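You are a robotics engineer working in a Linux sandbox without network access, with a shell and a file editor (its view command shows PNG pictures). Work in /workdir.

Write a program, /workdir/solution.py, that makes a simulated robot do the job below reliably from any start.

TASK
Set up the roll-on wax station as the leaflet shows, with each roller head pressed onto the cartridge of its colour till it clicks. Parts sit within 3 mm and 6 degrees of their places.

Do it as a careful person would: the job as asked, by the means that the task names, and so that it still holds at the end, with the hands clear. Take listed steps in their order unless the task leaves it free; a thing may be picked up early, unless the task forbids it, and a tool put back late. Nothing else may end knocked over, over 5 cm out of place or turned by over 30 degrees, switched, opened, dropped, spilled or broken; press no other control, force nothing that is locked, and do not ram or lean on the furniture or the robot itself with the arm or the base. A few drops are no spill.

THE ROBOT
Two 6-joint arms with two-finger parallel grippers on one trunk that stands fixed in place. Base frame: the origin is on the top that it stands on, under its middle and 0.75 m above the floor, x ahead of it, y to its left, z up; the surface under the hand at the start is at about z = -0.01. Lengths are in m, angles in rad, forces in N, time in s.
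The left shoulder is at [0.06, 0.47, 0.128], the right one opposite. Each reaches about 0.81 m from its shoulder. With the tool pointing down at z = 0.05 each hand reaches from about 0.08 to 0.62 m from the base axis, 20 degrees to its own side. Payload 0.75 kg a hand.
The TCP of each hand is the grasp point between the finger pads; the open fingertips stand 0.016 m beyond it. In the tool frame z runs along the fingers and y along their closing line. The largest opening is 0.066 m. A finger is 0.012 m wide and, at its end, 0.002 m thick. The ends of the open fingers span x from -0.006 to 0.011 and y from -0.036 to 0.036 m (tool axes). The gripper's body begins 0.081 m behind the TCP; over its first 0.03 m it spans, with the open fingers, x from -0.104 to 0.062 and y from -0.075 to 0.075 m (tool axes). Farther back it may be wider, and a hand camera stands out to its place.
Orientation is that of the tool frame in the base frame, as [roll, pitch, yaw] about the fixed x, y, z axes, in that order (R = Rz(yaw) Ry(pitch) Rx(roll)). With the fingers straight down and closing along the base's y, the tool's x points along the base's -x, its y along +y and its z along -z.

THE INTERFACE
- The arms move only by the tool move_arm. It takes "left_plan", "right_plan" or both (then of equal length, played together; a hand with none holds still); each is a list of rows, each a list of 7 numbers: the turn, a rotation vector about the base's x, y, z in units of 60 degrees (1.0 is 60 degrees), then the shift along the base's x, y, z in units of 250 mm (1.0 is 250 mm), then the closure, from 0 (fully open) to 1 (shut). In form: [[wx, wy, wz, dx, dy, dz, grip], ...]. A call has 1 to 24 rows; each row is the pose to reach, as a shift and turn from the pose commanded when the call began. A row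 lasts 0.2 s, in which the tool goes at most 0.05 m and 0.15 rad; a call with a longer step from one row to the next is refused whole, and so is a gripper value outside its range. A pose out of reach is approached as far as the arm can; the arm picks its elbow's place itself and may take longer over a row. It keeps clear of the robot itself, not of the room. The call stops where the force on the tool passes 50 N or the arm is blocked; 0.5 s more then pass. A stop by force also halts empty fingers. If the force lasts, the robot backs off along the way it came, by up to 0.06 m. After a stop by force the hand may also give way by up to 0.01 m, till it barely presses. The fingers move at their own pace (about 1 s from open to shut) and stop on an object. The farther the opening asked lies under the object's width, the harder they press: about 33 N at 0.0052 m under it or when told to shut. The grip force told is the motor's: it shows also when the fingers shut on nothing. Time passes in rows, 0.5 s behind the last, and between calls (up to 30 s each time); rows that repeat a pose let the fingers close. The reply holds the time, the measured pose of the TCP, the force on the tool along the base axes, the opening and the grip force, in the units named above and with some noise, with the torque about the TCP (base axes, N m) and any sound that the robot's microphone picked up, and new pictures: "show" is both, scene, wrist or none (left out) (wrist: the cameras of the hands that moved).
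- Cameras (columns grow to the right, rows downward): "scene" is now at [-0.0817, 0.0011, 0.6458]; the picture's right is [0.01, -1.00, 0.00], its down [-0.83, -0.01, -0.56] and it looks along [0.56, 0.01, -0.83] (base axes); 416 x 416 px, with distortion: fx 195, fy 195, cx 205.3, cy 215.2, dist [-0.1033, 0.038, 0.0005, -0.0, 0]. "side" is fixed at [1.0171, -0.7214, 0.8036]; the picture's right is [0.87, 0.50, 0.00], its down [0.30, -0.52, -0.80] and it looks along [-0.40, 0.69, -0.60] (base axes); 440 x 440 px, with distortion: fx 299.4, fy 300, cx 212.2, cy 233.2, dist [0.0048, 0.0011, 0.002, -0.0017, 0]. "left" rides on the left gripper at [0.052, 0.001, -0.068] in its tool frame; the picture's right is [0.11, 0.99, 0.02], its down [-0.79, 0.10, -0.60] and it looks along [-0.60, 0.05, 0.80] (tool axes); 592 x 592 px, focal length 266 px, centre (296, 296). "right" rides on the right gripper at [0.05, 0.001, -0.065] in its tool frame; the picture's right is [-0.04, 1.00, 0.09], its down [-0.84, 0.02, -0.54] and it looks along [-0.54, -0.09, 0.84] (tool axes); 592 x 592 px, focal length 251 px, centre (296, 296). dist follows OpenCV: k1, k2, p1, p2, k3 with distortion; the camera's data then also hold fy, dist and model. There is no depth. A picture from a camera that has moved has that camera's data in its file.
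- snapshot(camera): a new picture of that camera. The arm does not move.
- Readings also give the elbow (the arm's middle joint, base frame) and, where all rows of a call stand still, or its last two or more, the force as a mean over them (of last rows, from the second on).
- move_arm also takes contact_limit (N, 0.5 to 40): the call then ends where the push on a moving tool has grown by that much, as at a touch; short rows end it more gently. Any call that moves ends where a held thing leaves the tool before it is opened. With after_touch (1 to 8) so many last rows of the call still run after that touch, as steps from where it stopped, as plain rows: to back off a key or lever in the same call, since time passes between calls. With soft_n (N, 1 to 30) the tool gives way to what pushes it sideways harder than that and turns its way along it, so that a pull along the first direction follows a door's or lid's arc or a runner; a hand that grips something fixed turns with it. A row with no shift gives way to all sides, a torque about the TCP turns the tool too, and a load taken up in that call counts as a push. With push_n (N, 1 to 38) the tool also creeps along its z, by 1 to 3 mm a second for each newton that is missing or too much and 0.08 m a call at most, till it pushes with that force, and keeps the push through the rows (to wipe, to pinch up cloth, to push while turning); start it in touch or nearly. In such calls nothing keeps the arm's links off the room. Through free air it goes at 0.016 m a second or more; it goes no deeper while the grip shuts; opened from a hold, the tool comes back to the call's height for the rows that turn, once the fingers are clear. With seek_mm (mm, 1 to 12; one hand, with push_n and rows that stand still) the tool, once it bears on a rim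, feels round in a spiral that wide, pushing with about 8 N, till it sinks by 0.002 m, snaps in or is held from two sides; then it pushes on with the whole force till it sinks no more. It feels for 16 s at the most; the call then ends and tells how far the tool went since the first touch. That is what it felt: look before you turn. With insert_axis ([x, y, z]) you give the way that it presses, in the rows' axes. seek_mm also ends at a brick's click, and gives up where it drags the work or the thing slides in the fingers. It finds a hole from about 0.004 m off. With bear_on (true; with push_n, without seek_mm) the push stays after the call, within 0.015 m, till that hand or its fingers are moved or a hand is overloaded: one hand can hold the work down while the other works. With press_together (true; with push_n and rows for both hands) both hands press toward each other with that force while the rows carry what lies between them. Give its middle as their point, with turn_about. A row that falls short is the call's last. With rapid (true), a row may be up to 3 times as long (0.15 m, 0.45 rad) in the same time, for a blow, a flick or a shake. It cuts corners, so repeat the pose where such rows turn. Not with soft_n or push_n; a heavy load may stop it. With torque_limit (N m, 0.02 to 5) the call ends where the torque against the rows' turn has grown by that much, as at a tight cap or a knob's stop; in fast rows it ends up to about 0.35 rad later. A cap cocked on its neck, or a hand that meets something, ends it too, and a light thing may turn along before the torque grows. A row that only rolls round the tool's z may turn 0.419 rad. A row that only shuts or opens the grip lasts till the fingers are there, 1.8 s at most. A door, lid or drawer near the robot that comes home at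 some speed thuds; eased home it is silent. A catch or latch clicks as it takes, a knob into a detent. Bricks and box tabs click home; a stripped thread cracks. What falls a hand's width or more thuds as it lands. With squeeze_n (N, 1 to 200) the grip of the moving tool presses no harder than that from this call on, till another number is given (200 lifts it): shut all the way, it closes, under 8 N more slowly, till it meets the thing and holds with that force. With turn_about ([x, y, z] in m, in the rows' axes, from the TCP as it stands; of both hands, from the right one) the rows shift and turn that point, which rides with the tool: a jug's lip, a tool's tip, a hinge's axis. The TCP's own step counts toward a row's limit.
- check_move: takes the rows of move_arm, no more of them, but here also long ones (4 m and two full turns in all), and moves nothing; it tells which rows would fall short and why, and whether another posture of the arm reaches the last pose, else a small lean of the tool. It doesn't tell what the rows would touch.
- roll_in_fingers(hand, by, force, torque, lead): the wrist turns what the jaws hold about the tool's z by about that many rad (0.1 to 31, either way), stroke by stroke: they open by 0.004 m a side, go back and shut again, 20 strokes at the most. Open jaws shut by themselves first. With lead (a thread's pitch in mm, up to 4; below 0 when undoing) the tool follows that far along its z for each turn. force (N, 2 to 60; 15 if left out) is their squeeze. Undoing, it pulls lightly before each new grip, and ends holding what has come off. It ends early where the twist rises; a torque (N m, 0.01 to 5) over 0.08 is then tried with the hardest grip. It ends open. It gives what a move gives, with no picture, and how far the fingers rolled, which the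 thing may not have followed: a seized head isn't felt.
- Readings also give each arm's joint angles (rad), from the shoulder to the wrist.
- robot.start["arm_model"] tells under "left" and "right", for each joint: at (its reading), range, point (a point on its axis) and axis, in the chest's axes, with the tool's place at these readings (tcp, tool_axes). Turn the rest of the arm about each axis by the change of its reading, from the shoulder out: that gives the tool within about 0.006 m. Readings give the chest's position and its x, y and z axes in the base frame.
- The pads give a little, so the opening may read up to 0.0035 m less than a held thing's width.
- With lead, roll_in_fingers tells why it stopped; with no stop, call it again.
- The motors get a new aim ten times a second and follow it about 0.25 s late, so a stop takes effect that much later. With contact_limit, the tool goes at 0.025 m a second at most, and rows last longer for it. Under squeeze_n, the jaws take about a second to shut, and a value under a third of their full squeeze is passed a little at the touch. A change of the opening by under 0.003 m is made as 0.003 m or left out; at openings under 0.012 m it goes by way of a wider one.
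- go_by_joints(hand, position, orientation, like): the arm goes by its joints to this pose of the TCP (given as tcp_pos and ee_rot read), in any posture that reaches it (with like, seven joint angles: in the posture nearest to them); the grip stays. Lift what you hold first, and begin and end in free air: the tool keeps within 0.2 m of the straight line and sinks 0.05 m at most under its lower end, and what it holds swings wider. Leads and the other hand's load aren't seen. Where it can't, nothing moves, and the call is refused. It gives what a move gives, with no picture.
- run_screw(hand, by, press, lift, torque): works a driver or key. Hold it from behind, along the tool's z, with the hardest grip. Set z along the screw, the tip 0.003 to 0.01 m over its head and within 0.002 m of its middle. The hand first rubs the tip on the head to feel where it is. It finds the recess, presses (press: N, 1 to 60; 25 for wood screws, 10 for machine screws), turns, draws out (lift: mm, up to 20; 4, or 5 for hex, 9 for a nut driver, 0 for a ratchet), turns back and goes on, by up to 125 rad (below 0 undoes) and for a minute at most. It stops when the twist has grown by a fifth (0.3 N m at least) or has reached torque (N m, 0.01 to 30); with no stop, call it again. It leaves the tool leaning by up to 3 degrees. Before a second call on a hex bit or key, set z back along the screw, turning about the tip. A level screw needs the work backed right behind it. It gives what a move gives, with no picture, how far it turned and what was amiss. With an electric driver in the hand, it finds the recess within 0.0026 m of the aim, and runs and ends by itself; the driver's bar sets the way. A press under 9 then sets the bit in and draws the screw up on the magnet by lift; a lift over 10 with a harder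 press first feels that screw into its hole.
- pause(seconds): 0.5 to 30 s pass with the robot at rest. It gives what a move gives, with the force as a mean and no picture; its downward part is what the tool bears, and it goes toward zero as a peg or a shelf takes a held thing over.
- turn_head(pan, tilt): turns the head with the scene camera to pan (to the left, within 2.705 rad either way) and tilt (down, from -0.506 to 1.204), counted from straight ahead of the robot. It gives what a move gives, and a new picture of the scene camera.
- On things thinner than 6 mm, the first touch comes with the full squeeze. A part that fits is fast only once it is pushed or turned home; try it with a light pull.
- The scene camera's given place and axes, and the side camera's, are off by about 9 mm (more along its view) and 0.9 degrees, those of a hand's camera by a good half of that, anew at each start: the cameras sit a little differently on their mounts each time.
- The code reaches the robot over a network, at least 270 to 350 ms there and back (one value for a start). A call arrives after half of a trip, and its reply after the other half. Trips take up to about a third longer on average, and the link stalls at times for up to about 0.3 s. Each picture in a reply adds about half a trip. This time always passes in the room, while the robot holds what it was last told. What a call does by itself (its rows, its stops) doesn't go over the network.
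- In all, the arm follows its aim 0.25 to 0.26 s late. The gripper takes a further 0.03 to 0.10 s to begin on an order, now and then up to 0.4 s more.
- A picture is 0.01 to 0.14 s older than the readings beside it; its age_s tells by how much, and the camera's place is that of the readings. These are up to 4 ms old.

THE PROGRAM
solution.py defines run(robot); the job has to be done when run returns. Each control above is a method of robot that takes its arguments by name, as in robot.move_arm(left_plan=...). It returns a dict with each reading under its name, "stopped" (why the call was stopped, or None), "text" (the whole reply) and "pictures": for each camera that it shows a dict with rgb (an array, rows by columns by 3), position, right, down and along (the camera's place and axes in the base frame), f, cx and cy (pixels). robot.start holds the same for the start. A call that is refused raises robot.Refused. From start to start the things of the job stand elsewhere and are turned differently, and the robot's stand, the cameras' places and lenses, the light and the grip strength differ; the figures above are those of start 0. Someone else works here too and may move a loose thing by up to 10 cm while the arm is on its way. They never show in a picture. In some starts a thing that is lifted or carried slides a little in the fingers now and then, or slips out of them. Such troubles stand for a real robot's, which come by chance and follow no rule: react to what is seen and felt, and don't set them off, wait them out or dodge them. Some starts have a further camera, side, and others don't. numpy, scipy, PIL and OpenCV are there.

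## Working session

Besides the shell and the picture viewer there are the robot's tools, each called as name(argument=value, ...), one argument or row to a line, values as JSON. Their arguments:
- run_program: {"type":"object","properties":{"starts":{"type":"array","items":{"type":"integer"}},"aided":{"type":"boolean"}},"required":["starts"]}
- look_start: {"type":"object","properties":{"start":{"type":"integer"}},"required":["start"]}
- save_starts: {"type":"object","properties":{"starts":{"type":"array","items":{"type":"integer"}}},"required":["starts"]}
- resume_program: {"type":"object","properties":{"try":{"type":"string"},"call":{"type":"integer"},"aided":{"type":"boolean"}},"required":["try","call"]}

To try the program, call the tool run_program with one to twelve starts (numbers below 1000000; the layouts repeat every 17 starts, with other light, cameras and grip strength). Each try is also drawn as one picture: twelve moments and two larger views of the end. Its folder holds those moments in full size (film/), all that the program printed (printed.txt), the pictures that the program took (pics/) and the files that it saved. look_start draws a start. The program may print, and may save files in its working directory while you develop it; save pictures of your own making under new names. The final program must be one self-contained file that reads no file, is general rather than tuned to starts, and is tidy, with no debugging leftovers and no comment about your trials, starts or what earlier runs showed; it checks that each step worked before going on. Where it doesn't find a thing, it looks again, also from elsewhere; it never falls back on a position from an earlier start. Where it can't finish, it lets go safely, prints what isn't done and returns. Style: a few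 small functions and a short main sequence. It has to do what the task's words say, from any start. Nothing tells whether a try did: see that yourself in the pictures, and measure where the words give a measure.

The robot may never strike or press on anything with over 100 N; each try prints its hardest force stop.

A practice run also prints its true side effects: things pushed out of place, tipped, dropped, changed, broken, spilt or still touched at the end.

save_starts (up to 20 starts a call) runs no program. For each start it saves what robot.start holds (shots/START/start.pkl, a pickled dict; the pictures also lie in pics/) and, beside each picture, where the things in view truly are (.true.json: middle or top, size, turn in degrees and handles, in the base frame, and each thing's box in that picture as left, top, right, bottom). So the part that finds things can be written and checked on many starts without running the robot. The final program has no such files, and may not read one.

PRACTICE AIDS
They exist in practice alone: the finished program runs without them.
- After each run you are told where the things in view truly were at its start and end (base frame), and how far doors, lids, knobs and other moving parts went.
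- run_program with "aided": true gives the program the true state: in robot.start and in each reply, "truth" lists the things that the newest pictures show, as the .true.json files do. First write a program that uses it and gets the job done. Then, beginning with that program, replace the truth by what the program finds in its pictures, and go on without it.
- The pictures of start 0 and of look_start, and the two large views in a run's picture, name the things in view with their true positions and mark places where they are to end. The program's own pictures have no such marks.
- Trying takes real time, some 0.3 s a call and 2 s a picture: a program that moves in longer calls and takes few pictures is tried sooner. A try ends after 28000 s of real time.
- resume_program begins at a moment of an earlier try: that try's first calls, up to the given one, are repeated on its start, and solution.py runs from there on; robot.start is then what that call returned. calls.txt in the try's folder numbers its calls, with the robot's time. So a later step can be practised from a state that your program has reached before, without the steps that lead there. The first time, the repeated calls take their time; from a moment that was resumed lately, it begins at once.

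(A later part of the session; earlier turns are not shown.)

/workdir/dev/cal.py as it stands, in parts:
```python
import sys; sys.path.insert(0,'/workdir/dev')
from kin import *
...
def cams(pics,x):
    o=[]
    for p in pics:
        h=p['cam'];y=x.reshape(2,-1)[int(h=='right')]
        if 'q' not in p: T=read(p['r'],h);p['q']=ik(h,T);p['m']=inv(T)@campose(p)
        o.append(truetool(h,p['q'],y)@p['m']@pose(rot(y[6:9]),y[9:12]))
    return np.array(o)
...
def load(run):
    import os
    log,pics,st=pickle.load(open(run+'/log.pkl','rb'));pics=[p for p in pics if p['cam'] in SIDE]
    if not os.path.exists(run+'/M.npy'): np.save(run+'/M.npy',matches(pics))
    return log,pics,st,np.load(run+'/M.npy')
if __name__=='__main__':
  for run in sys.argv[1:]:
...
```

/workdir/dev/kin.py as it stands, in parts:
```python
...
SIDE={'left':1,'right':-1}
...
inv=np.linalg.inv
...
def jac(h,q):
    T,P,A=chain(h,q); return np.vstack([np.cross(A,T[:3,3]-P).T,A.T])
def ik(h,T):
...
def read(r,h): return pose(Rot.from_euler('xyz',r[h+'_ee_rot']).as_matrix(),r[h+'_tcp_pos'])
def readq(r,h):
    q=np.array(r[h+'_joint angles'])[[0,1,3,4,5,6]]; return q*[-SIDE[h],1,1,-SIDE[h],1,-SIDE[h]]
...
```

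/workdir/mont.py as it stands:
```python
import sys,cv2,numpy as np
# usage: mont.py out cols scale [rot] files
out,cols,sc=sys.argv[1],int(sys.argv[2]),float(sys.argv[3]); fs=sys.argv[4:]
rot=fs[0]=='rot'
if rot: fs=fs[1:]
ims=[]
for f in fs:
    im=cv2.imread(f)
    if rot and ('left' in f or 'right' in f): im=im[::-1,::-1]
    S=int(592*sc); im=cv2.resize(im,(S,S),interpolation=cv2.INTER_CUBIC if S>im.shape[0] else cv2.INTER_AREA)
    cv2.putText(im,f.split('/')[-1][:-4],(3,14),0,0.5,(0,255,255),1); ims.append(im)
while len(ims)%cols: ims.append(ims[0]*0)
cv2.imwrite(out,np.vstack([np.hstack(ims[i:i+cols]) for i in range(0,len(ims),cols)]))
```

```bash
cd /workdir; cat > /tmp/b.py <<'E'
import sys; sys.path.insert(0,'/workdir/dev')
from kin import *
np.set_printoptions(precision=2,suppress=True,linewidth=180)
for run in ('runs/005_start1','runs/005_start2'):
    log,_,_=pickle.load(open(run+'/log.pkl','rb'))
    groups=[];
    for k,(h,Ts,r) in enumerate(log):
        if len(Ts)==2 and len(log[k+1][1])==1:
            q=ik(h,Ts[1]);d=2*(q-ik(h,Ts[0]));Q=[readq(log[k+i][2],h) for i in (-1,0,1)]
            long=readq(log[k+2][2],h) if len(log[k+2][1])==10 else np.full(6,np.nan)
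            groups.append(np.degrees([d,q-Q[1],q-Q[2],q-long,Q[2]-Q[0]]))
    G=np.array(groups).reshape(6,22,5,6)
    for g in G:
        b=g[:12];s=np.sign(b[:,0]);o=[]
        for c in (1,2):
            up=np.array([b[s[:,j]>0,c,j].mean() for j in range(6)]);dn=np.array([b[s[:,j]<0,c,j].mean() for j in range(6)])
            o+=[(up-dn)/2]
        print('dead',*o,'bias',(up+dn)/2,'sd',(b[:,2]-np.where(s>0,up,dn)).std(0),'creep',np.nanmean(abs(g[:,3]-g[:,2]),0))
for r in G[1][11:]: print(r[0],r[4],r[2])
E
python3 /tmp/b.py
cat > dev/crops.py <<'E'
import sys; sys.path.insert(0,'/workdir/dev')
from cal import *
def getpics(run,calrun):
    log,pics,st=pickle.load(open(run+'/log.pkl','rb'));pics=[p for p in pics if p['cam'] in SIDE];x=np.load(calrun+'/x.npy')
    for p,C in zip(pics,cams(pics,x)): p['C']=C
    return pics,x
def proj(p,X):
    Y=(np.asarray(X)-p['C'][:3,3])@p['C'][:3,:3];return Y[...,:2]/Y[...,2:]*p['f']+295.5
def virt(p,c,half,n=380):
    o=p['C'][:3,3];z=c-o;d=np.linalg.norm(z);z/=d;x=np.cross(z,[0,0,1.]);x/=np.linalg.norm(x);R=np.c_[x,np.cross(z,x),z];f=n/2/half*d
    K=lambda f,c:np.array([[f,0,c],[0,f,c],[0,0,1]])
    H=K(f,n/2)@R.T@p['C'][:3,:3]@inv(K(p['f'],295.5))
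    return cv2.warpPerspective(p['rgb'][...,::-1],H,(n,n),flags=cv2.INTER_CUBIC),H
def sheet(ims,cols,out='v/a.png'):
    while len(ims)%cols: ims.append(ims[0]*0)
    cv2.imwrite(out,np.vstack([np.hstack(ims[i:i+cols]) for i in range(0,len(ims),cols)]))
if __name__=='__main__':
    ims=[]
    for s in (0,11):
        pics,x=getpics(f'runs/005_start{s}',f'runs/004_start{s}')
        for i,p in enumerate(pics):
            im=virt(p,np.array(p['of']['centre']),np.linalg.norm(p['of']['size'])*0.55,270)[0];cv2.putText(im,f'{s}:{i}',(3,14),0,0.5,(0,255,255),1);ims.append(im)
    sheet(ims,7)
E
python3 dev/crops.py
```

```text
dead [0.33 0.37 0.43 0.23 0.14 0.29] [0.31 0.3  0.37 0.13 0.09 0.25] bias [-0.04 -0.43 -0.59 -0.04 -0.04 -0.06] sd [0.18 0.12 0.08 0.12 0.11 0.17] creep [0. 0. 0. 0. 0. 0.]
dead [0.27 0.67 0.51 0.26 0.16 0.27] [0.27 0.65 0.39 0.2  0.08 0.25] bias [ 0.01 -1.09 -0.69 -0.26 -0.12  0.02] sd [0.07 0.08 0.17 0.13 0.14 0.17] creep [0. 0. 0. 0. 0. 0.]
dead [0.26 0.54 0.4  0.15 0.18 0.31] [0.25 0.45 0.37 0.1  0.08 0.24] bias [-0.02 -0.67 -0.67  0.04 -0.02 -0.02] sd [0.11 0.1  0.12 0.12 0.18 0.19] creep [0. 0. 0. 0. 0. 0.]
dead [0.34 0.35 0.49 0.24 0.16 0.36] [0.31 0.3  0.47 0.18 0.15 0.31] bias [-0.03 -0.39 -0.65  0.05  0.05  0.01] sd [0.16 0.08 0.1  0.16 0.09 0.15] creep [0. 0. 0. 0. 0. 0.]
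dead [0.23 0.76 0.46 0.18 0.23 0.27] [0.23 0.73 0.41 0.04 0.18 0.24] bias [ 0.02 -1.18 -0.57  0.17 -0.15  0.1 ] sd [0.08 0.07 0.12 0.21 0.16 0.17] creep [0. 0. 0. 0. 0. 0.]
dead [0.33 0.55 0.46 0.18 0.2  0.45] [0.32 0.52 0.41 0.15 0.14 0.41] bias [ 0.01 -0.85 -0.48 -0.03 -0.09  0.02] sd [0.1  0.11 0.12 0.14 0.13 0.13] creep [0. 0. 0. 0. 0. 0.]
dead [0.5  0.32 0.48 0.14 0.13 0.42] [0.48 0.28 0.42 0.1  0.1  0.35] bias [-0.07 -0.36 -0.7  -0.12  0.06 -0.12] sd [0.25 0.16 0.18 0.13 0.2  0.3 ] creep [0. 0. 0. 0. 0. 0.]
dead [0.31 0.69 0.5  0.26 0.18 0.28] [0.31 0.68 0.43 0.17 0.12 0.26] bias [ 0.03 -1.28 -0.3  -0.46 -0.27  0.17] sd [0.15 0.23 0.17 0.17 0.21 0.26] creep [0. 0. 0. 0. 0. 0.]
dead [0.19 0.48 0.54 0.18 0.2  0.27] [0.19 0.45 0.5  0.12 0.14 0.25] bias [ 0.   -0.81 -0.54 -0.04  0.01  0.  ] sd [0.1  0.13 0.3  0.08 0.28 0.23] creep [0. 0. 0. 0. 0. 0.]
dead [0.35 0.32 0.6  0.1  0.22 0.26] [0.34 0.3  0.54 0.03 0.16 0.22] bias [ 0.06 -0.42 -0.56  0.01 -0.07  0.18] sd [0.19 0.12 0.13 0.11 0.14 0.21] creep [0.   0.   0.03 0.   0.   0.  ]
dead [0.21 0.74 0.56 0.25 0.16 0.33] [0.21 0.71 0.48 0.23 0.09 0.24] bias [-0.01 -1.26 -0.41  0.27 -0.26 -0.03] sd [0.12 0.2  0.26 0.16 0.19 0.22] creep [0. 0. 0. 0. 0. 0.]
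dead [0.31 0.58 0.52 0.18 0.15 0.3 ] [0.31 0.51 0.46 0.12 0.08 0.29] bias [-0.   -0.92 -0.42  0.04 -0.08  0.05] sd [0.11 0.19 0.24 0.09 0.1  0.18] creep [0. 0. 0. 0. 0. 0.]
[ 1.92  2.33 -2.34 -2.25  2.14  2.36] [ 1.38  2.58 -1.72 -2.12  2.06  2.01] [ 0.27 -0.6  -0.62 -0.61 -0.42  0.43]
[-0.04  0.31 -0.45 -0.5   0.2   0.32] [ 0.    0.11 -0.29 -0.29  0.11  0.06] [ 0.22 -0.41 -0.78 -0.82 -0.33  0.7 ]
[ 0.05  0.04 -0.17  0.11 -0.79  0.  ] [ 0.11  0.11 -0.11 -0.57 -0.69  0.52] [ 0.16 -0.48 -0.84 -0.13 -0.43  0.18]
[-0.04 -0.05 -0.06 -0.22 -0.46  0.64] [ 0.    0.    0.   -0.11 -0.69  0.52] [ 0.12 -0.54 -0.9  -0.24 -0.2   0.31]
[-0.6  -0.1  -0.65 -0.67 -0.14  0.5 ] [-0.17  0.   -0.57 -0.17 -0.11  0.17] [-0.3  -0.64 -0.97 -0.73 -0.23  0.64]
[-0.42 -0.38  0.43 -0.17 -0.62 -0.22] [-0.4   0.    0.   -0.4  -0.63  0.23] [-0.32 -1.02 -0.54 -0.5  -0.22  0.19]
[ 0.14  0.39 -0.3   0.5   0.4  -0.03] [ 0.    0.    0.   -0.11  0.34  0.17] [-0.18 -0.63 -0.84  0.11 -0.17 -0.01]
[ 0.65  0.74  0.53 -0.13 -0.35  0.35] [ 0.17  0.4   0.06  0.17 -0.34  0.11] [ 0.3  -0.3  -0.37 -0.19 -0.18  0.23]
[-0.16  0.28  0.43 -0.34 -0.1   0.77] [ 0.    0.52  0.11 -0.17  0.11  0.92] [ 0.14 -0.53 -0.05 -0.36 -0.39  0.08]
[-0.76  0.65  0.78  0.16  0.38 -0.31] [-0.4   0.46  1.09  0.17  0.    0.  ] [-0.22 -0.34 -0.35 -0.37 -0.01 -0.23]
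[-0.38  0.51  0.31 -0.79  0.32 -0.24] [-0.4   0.4   0.52 -0.8   0.29 -0.63] [-0.2  -0.23 -0.56 -0.36  0.03  0.16]
```

View /workdir/v/a.png

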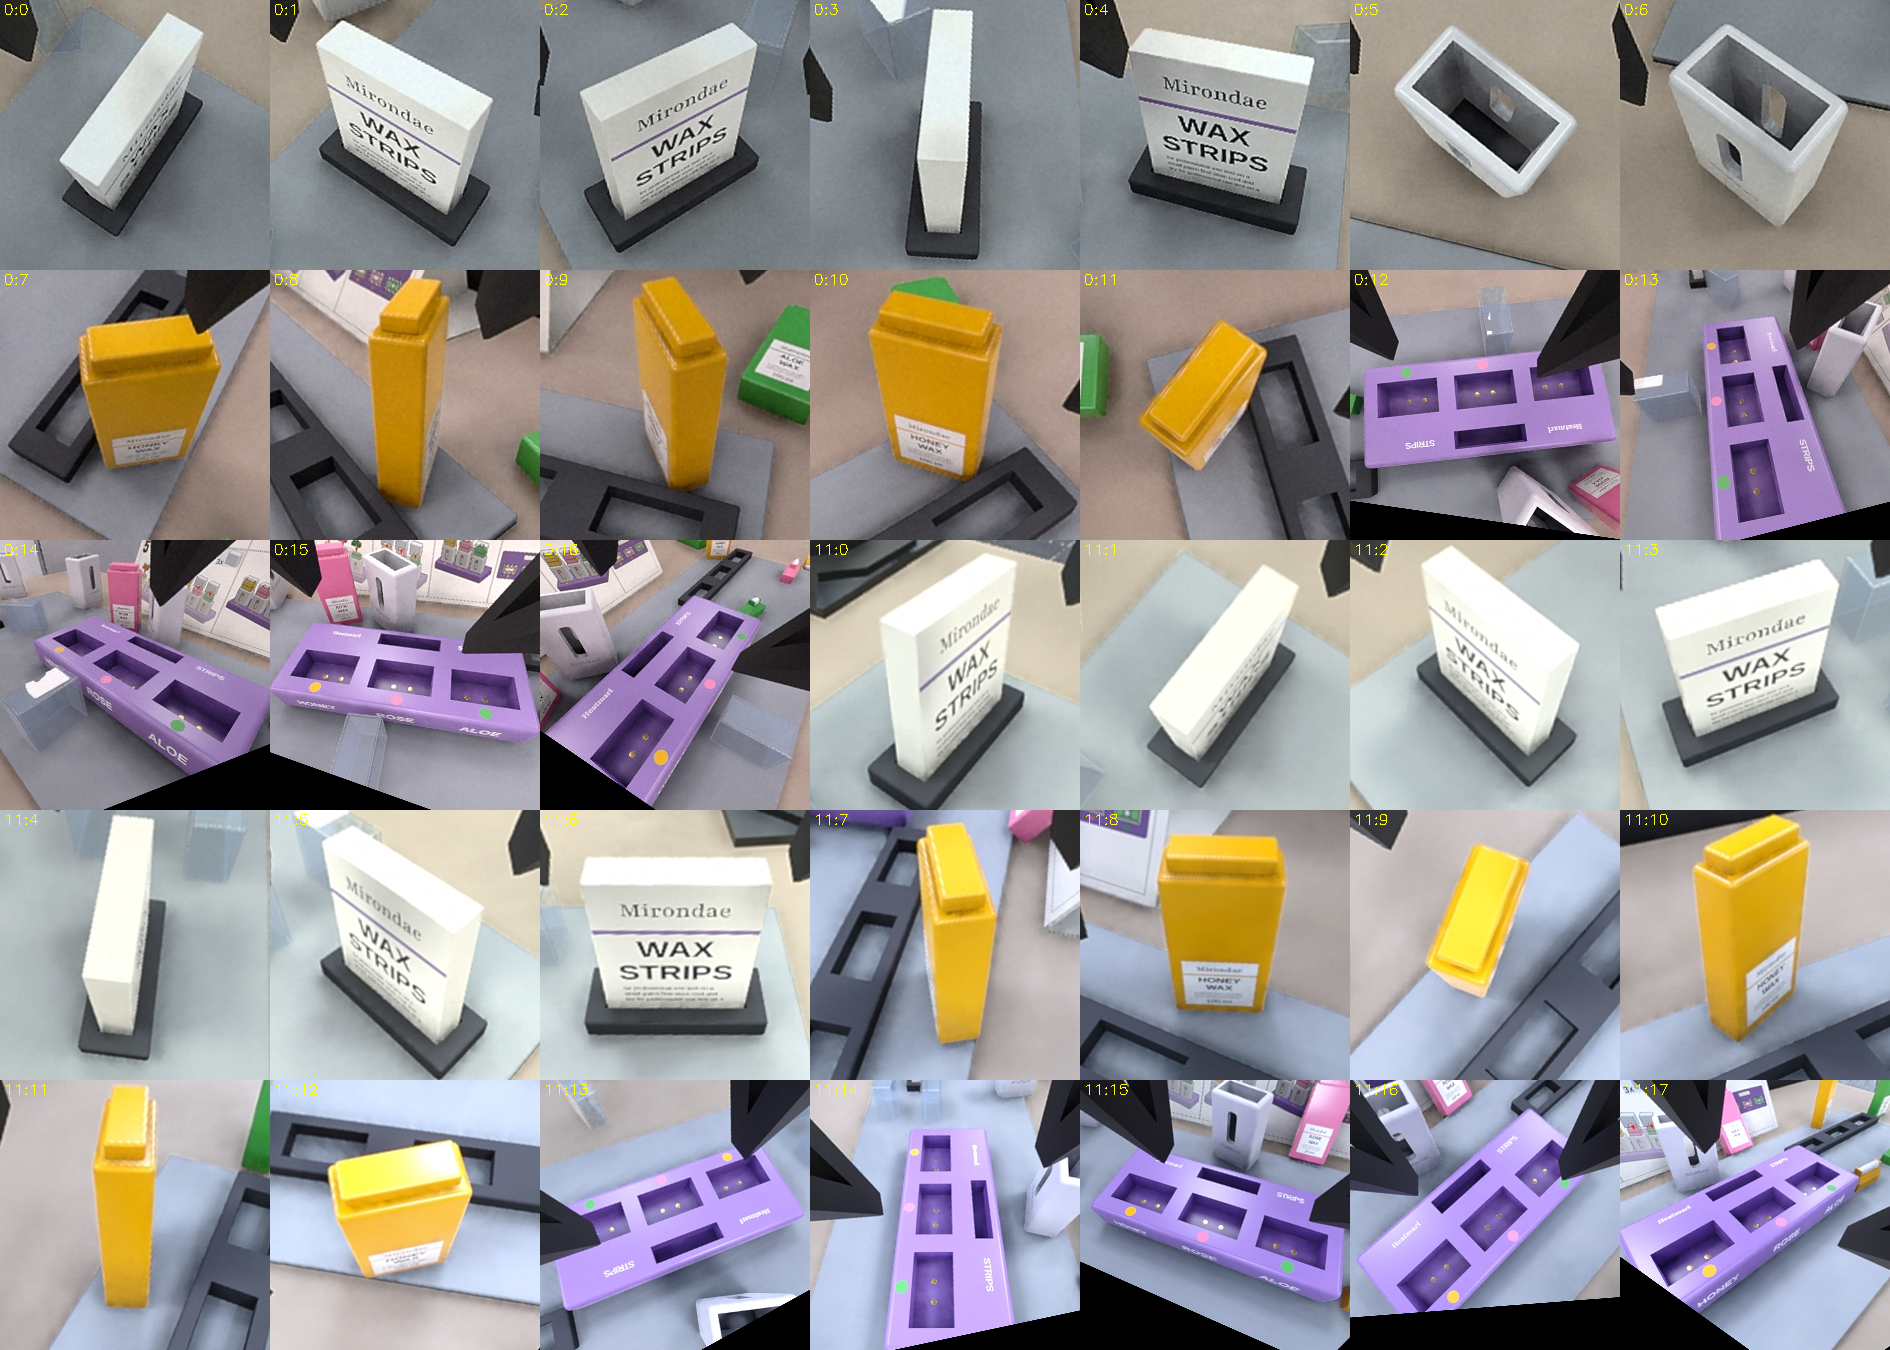

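```bash
cd /workdir; cat > /tmp/b.py <<'E'
import sys; sys.path.insert(0,'/workdir/dev')
from kin import *
np.set_printoptions(precision=2,suppress=True,linewidth=180)
R=[[],[],[]]
for run in ('runs/005_start1','runs/005_start2'):
    log,_,_=pickle.load(open(run+'/log.pkl','rb'))
    groups=[];
    for k,(h,Ts,r) in enumerate(log):
        if len(Ts)==2 and len(log[k+1][1])==1:
            q=ik(h,Ts[1]);d=2*(q-ik(h,Ts[0]));groups.append([d,q,q-readq(log[k+1][2],h)])
    G=np.array(groups).reshape(6,22,3,6)
    for n,g in enumerate(G):
        h='left' if n<3 else 'right'
        b=g[:12];s=np.sign(b[:,0]);up=np.array([b[s[:,j]>0,2,j].mean() for j in range(6)]);dn=np.array([b[s[:,j]<0,2,j].mean() for j in range(6)])
        e=b[:,2]-np.where(s>0,up,dn);c=e@jac(h,b[0,1]).T
        print('cart sd',c[:,:3].std(0)*1000,np.degrees(c[:,3:].std(0)),'autocorr',np.array([np.corrcoef(e[1:,j],e[:-1,j])[0,1] for j in range(6)]));R[n%3].append(e*([1]*6 if n<3 else [-1,1,1,-1,1,-1]))
print(np.corrcoef(np.vstack(R[0]).T));print(np.corrcoef(np.vstack(R[1]).T))
E
python3 /tmp/b.py; P=runs/005_start8/pics; cat runs/005_start8/printed.txt | tr -s ' ' | grep -i -e view -e reach; python3 mont.py v/a.png 6 0.5 rot $(ls $P/*right.png | sed -n '2~1p' | head -36)
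```

```text
cart sd [0.39 0.68 0.54] [0.12 0.14 0.1 ] autocorr [-0.06 -0.49 -0.15  0.1   0.16  0.29]
cart sd [0.62 0.3  0.82] [0.1  0.1  0.07] autocorr [-0.09 -0.21 -0.16 -0.04 -0.05 -0.14]
cart sd [0.54 0.61 0.82] [0.18 0.15 0.14] autocorr [0.36 0.27 0.1  0.58 0.04 0.49]
cart sd [0.38 0.29 0.47] [0.16 0.09 0.13] autocorr [ 0.1  -0.23 -0.1   0.47  0.06  0.13]
cart sd [0.72 0.37 0.48] [0.15 0.13 0.14] autocorr [0.43 0.34 0.4  0.02 0.   0.11]
cart sd [0.47 0.36 0.31] [0.15 0.12 0.08] autocorr [-0.07 -0.34 -0.02  0.17 -0.09 -0.09]
cart sd [0.96 0.83 0.69] [0.14 0.14 0.15] autocorr [ 0.43  0.73  0.23  0.51 -0.08  0.47]
cart sd [1.44 0.79 1.23] [0.09 0.09 0.13] autocorr [0.29 0.6  0.25 0.4  0.27 0.39]
cart sd [0.69 0.8  1.47] [0.09 0.1  0.22] autocorr [-0.25  0.51 -0.03 -0.26  0.16 -0.06]
cart sd [0.69 0.72 0.65] [0.12 0.12 0.1 ] autocorr [ 0.19  0.19  0.47 -0.16 -0.24  0.44]
cart sd [0.71 0.92 1.09] [0.13 0.13 0.09] autocorr [ 0.2  -0.12  0.35  0.14  0.17  0.01]
cart sd [1.03 0.59 0.95] [0.12 0.13 0.12] autocorr [-0.21  0.2   0.29 -0.53 -0.48 -0.05]
[[ 1.   -0.25  0.21 -0.63 -0.09  0.82]
 [-0.25  1.   -0.52  0.09 -0.04 -0.3 ]
 [ 0.21 -0.52  1.   -0.02 -0.47  0.23]
 [-0.63  0.09 -0.02  1.   -0.15 -0.53]
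 [-0.09 -0.04 -0.47 -0.15  1.   -0.05]
 [ 0.82 -0.3   0.23 -0.53 -0.05  1.  ]]
[[ 1.    0.28  0.06 -0.66 -0.04  0.73]
 [ 0.28  1.   -0.69 -0.25  0.17  0.28]
 [ 0.06 -0.69  1.   -0.14 -0.6   0.2 ]
 [-0.66 -0.25 -0.14  1.    0.2  -0.8 ]
 [-0.04  0.17 -0.6   0.2   1.   -0.24]
 [ 0.73  0.28  0.2  -0.8  -0.24  1.  ]]
no view [0.2, -0.01, 0.33]
```

View /workdir/v/a.png

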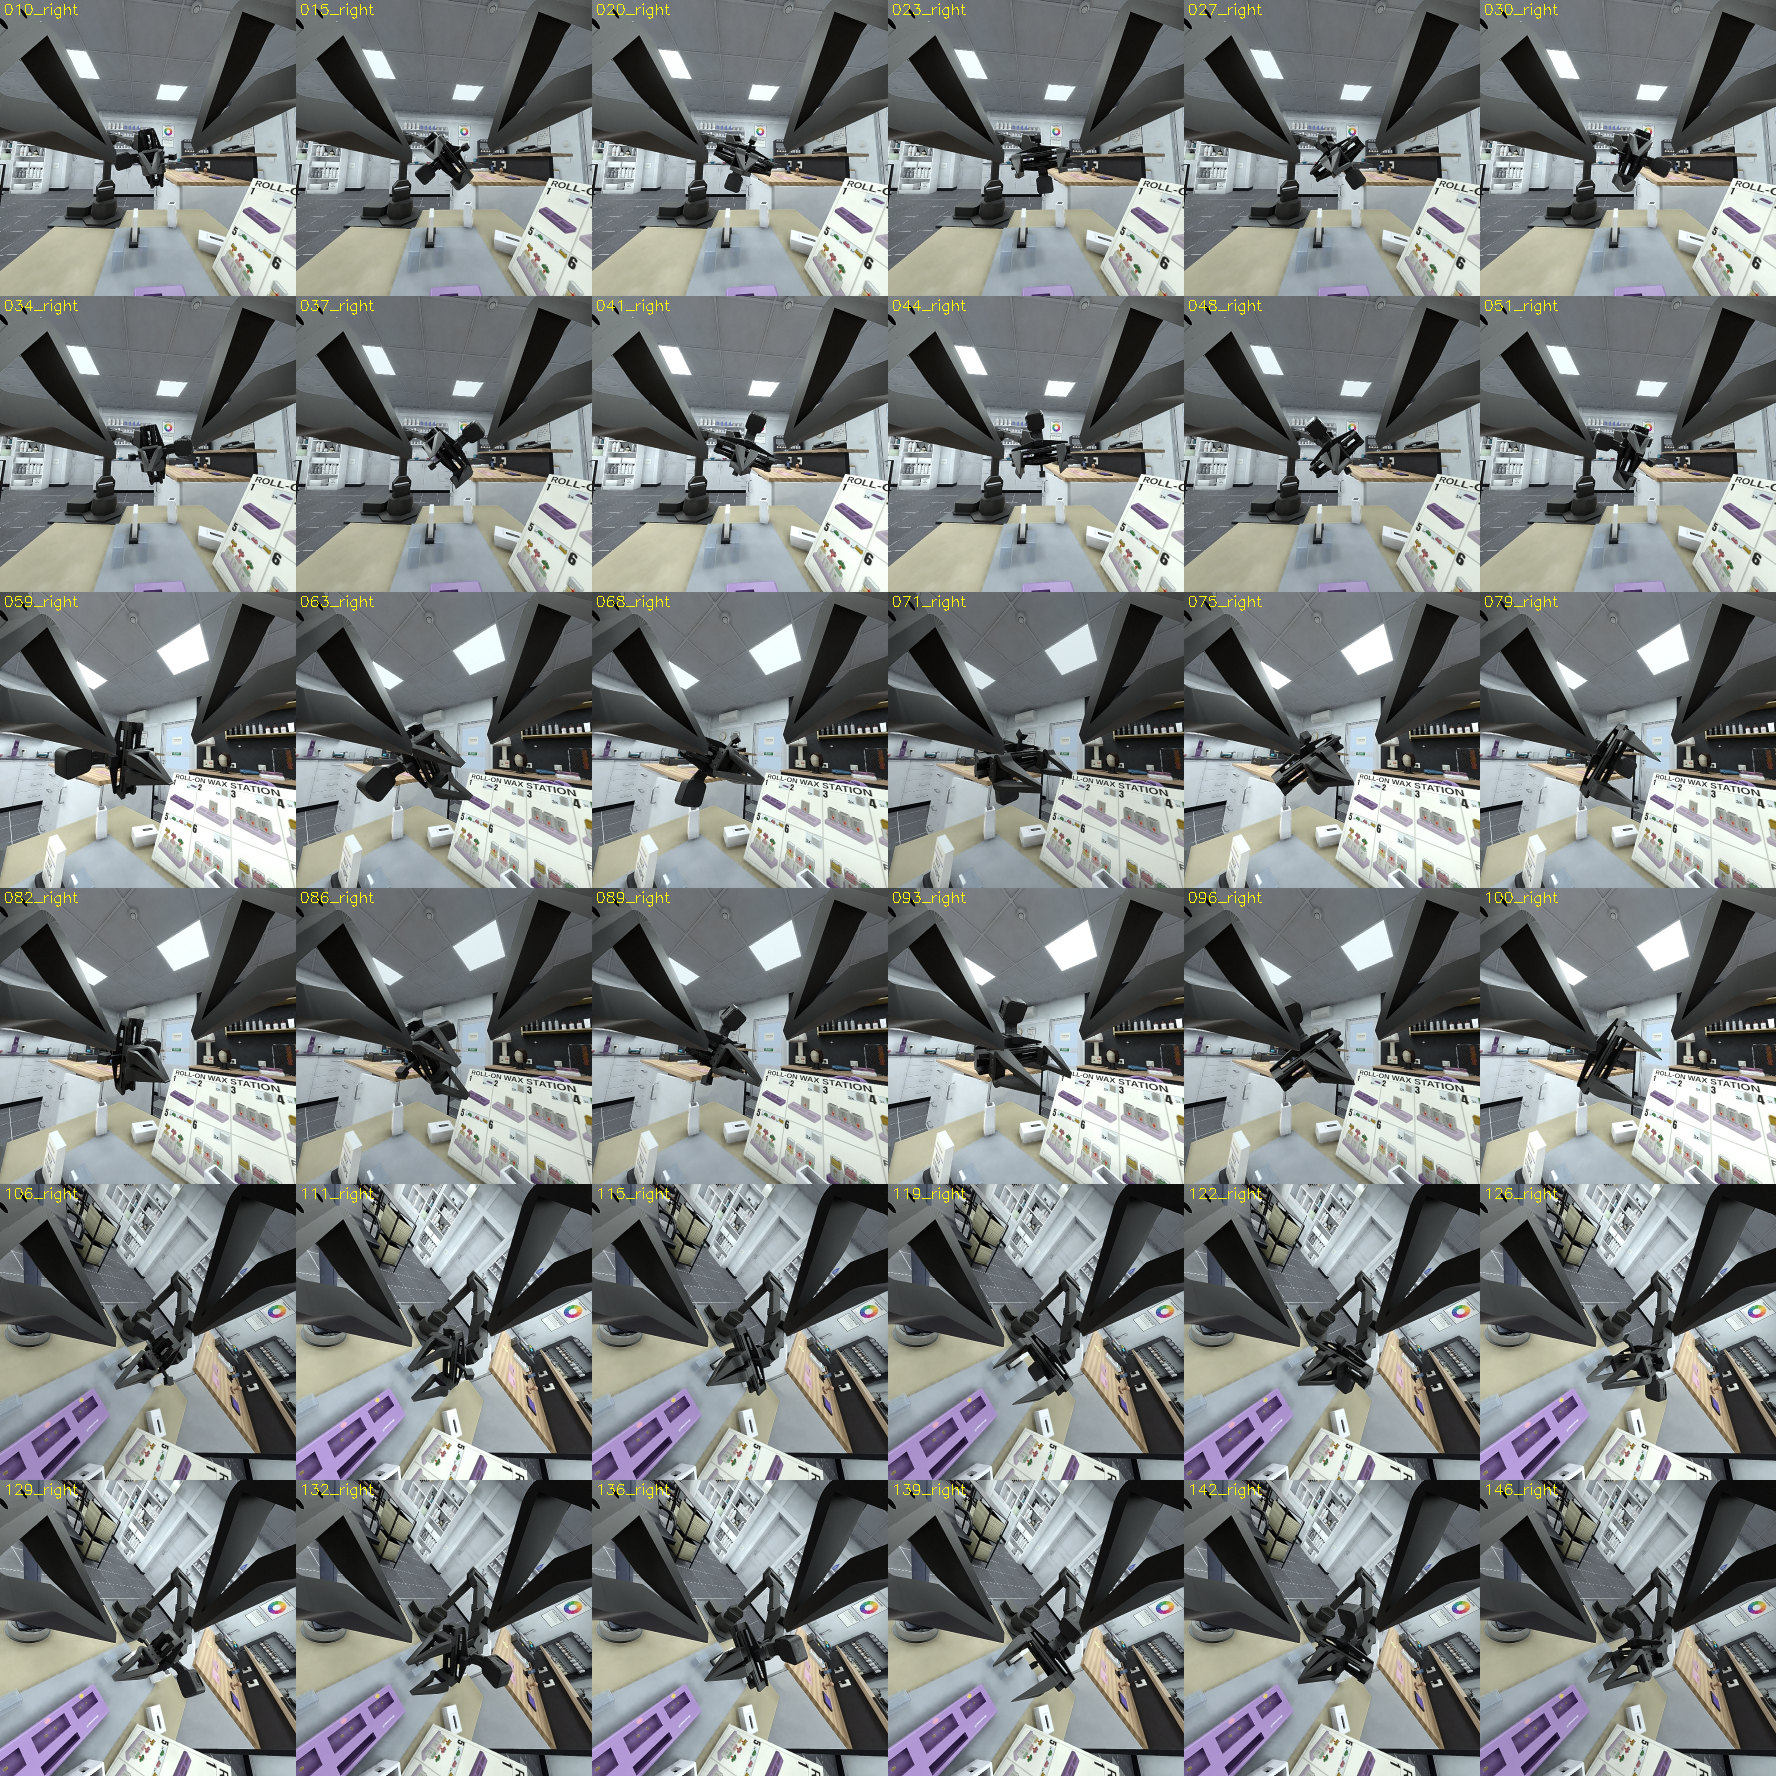

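```bash
cd /workdir; cat >> dev/crops.py <<'E'
def rect(p,O,U,V,ur,vr,ppm,grid=10,gamma=1):
    # plane picture: point = O + u U + v V (mm), v upward
    u=np.arange(ur[0],ur[1],1/ppm);v=np.arange(vr[1],vr[0],-1/ppm)
    X=O+(u[None,:,None]*U+v[:,None,None]*V)/1000;m=proj(p,X).astype(np.float32)
    im=cv2.remap(p['rgb'][...,::-1],m[...,0],m[...,1],cv2.INTER_CUBIC);im=(255*(im/255)**gamma).astype(np.uint8);ov=im.copy()
    for a in range(-1000,1000,grid):
        x=int(round((a-ur[0])*ppm));y=int(round((vr[1]-a)*ppm));c=(0,0,255) if a%(5*grid)==0 else (0,255,0)
        cv2.line(ov,(x,0),(x,9999),c,1);cv2.line(ov,(0,y),(9999,y),c,1)
    im=cv2.addWeighted(im,0.75,ov,0.25,0)
    for a in range(-1000,1000,grid*5):
        cv2.putText(im,str(a),(int((a-ur[0])*ppm),12),0,0.4,(0,255,255));cv2.putText(im,str(a),(0,int((vr[1]-a)*ppm)),0,0.4,(0,255,255))
    return im
E
python3 - <<'E'
import sys; sys.path.insert(0,'/workdir/dev')
from crops import *
pics,x=getpics('runs/005_start8','runs/004_start8');V=[]
for p in pics:
    if p['cam']!='right': continue
    T=fk('left',ik('left',read(p['r'],'left'))+x[:6]);e=(inv(T)@p['C'])[:3,3];d=e-[0,0,-0.04];V.append((p,T,d/np.linalg.norm(d),p['r']['left_grip_width']))
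a=sorted([v for v in V if v[3]<0.03],key=lambda v:-abs(v[2][1]))[:2];b=sorted([v for v in V if v[3]>0.03],key=lambda v:-abs(v[2][0]))[:2]
print([(v[2],v[3]) for v in a+b])
sheet([rect(p,T[:3,3],T[:3,2],T[:3,0],(-200,30),(-115,80),3.5,gamma=0.55) for p,T,_,_ in a]+[rect(p,T[:3,3],T[:3,2],T[:3,1],(-200,30),(-100,95),3.5,gamma=0.55) for p,T,_,_ in b],2)
E
```

```text
[(array([0.16, 0.87, 0.48]), 0.0), (array([-0.16, -0.86,  0.48]), 0.0), (array([-0.86,  0.15,  0.48]), 0.0655), (array([ 0.86, -0.16,  0.48]), 0.066)]
```

View /workdir/v/a.png

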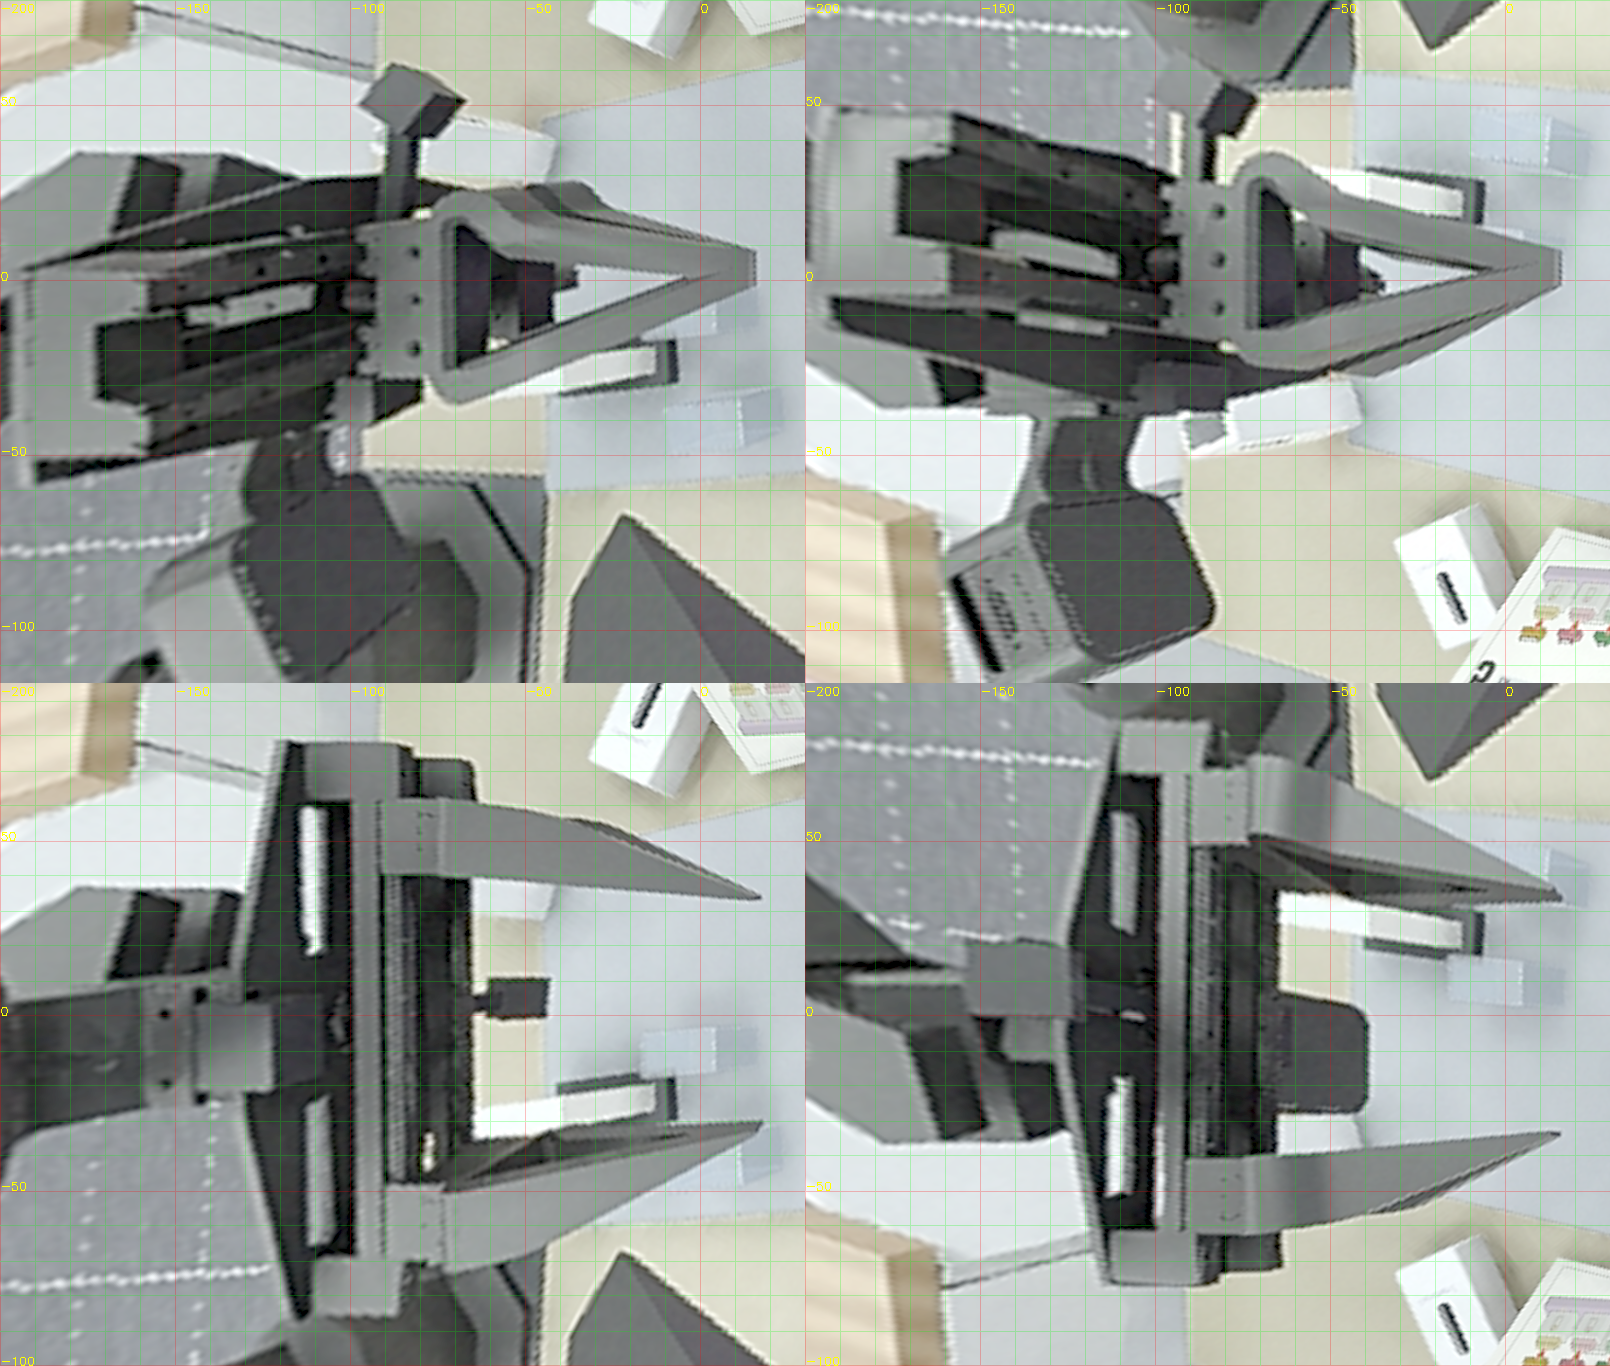

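```bash
cd /workdir; cat >> dev/crops.py <<'E'
import json,glob
def truth(s):
    T={}
    for f in glob.glob(f'/workdir/shots/{s}/pics/*.true.json'):
        for t in json.load(open(f))['things']: T[(t['name'],tuple(t['centre']))]=t
    return list(T.values())
def bestviews(pics,c,n,dirn=None):
    V=[]
    for p in pics:
        Y=(c-p['C'][:3,3])@p['C'][:3,:3]
        if Y[2]<0.03: continue
        u=proj(p,c)
        if u.min()<40 or u.max()>550: continue
        a,b=u.astype(int)
        if (p['rgb'][b-25:b+25,a-25:a+25].max(2)<60).mean()>0.1: continue
        d=p['C'][:3,3]-c;V.append((np.linalg.norm(d)/(1 if dirn is None else abs(d@dirn)/np.linalg.norm(d)+1e-3),p))
    return [p for _,p in sorted(V,key=lambda v:v[0])[:n]]
E
python3 - <<'E'
import sys; sys.path.insert(0,'/workdir/dev')
from crops import *
ims=[]
for s in (0,8,11):
    pics,x=getpics(f'runs/004_start{s}',f'runs/004_start{s}')
    for t in truth(s):
        if 'head' in t['name'] or 'cover' in t['name']:
            c=np.array(t['centre'])
            for p in bestviews(pics,c,2): ims.append(virt(p,c,0.036 if 'head' in t['name'] else 0.048,230)[0])
sheet(ims,8)
E
```

```text
(no output)
```

View /workdir/v/a.png

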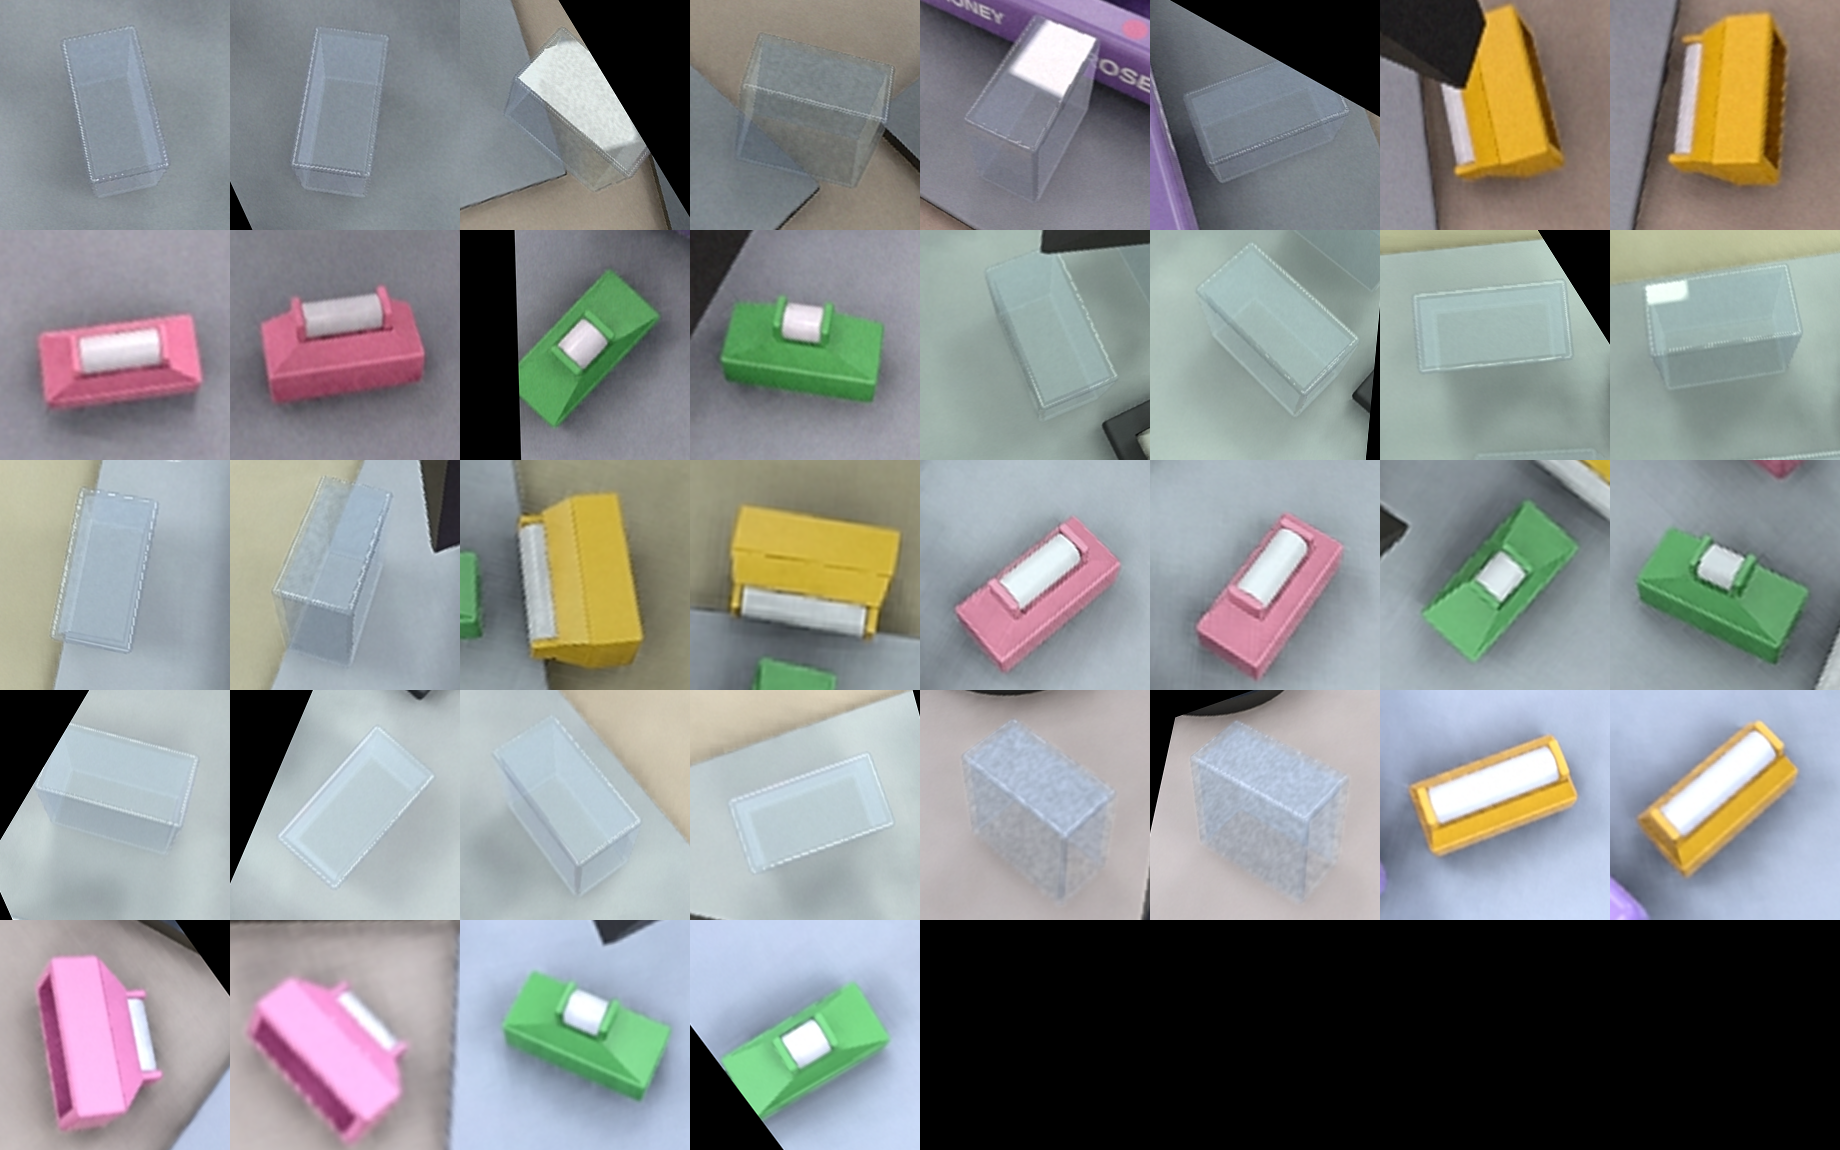

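```bash
cd /workdir; python3 - <<'E'
import sys; sys.path.insert(0,'/workdir/dev')
from crops import *
s=0
pics=getpics(f'runs/004_start{s}',f'runs/004_start{s}')[0]+getpics(f'runs/005_start{s}',f'runs/004_start{s}')[0]
T={t['name']:t for t in truth(s)}
d=T['wax warmer dock'];R=Rz(np.radians(d['yaw']));c=np.array(d['centre']);c[2]=0.036
a=rect(bestviews(pics,c,1,R[:,2])[0],c,R[:,0],R[:,1],(-140,140),(-60,60),3.2)
def med(c,ur,vr,ppm):
    L=np.array([rect(p,c,R[:,0],R[:,1],ur,vr,ppm,grid=20) for p in pics[:80]]).astype(np.float32);L[(L[...,[0]]<22).repeat(3,-1)]=np.nan
    return np.nan_to_num(np.nanmedian(L,0)).astype(np.uint8)
c2=c.copy();c2[2]=0.011
b=med(c2,(-448,448),(-160,220),1);b=cv2.resize(b,None,fx=2,fy=2)
out=np.zeros((760+600,1792,3),np.uint8);out[:760]=b;out[760:760+a.shape[0],:a.shape[1]]=a
x=900
for t in ([t for t in truth(s) if 'roll-on' in t['name']][1],T['honey wax cartridge']):
    R=Rz(np.radians(t['yaw']));c=np.array(t['centre']);p=bestviews(pics,c,1,R[:,1])[0];sg=np.sign((p['C'][:3,3]-c)@R[:,1])
    a=rect(p,c+sg*R[:,1]*t['size'][1]/2,R[:,0],R[:,2],(-40,40),(-60,60),5);out[760:,x:x+400]=a;x+=400
cv2.imwrite('v/a.png',out)
E
```

```text
<stdin>:10: RuntimeWarning: All-NaN slice encountered
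```

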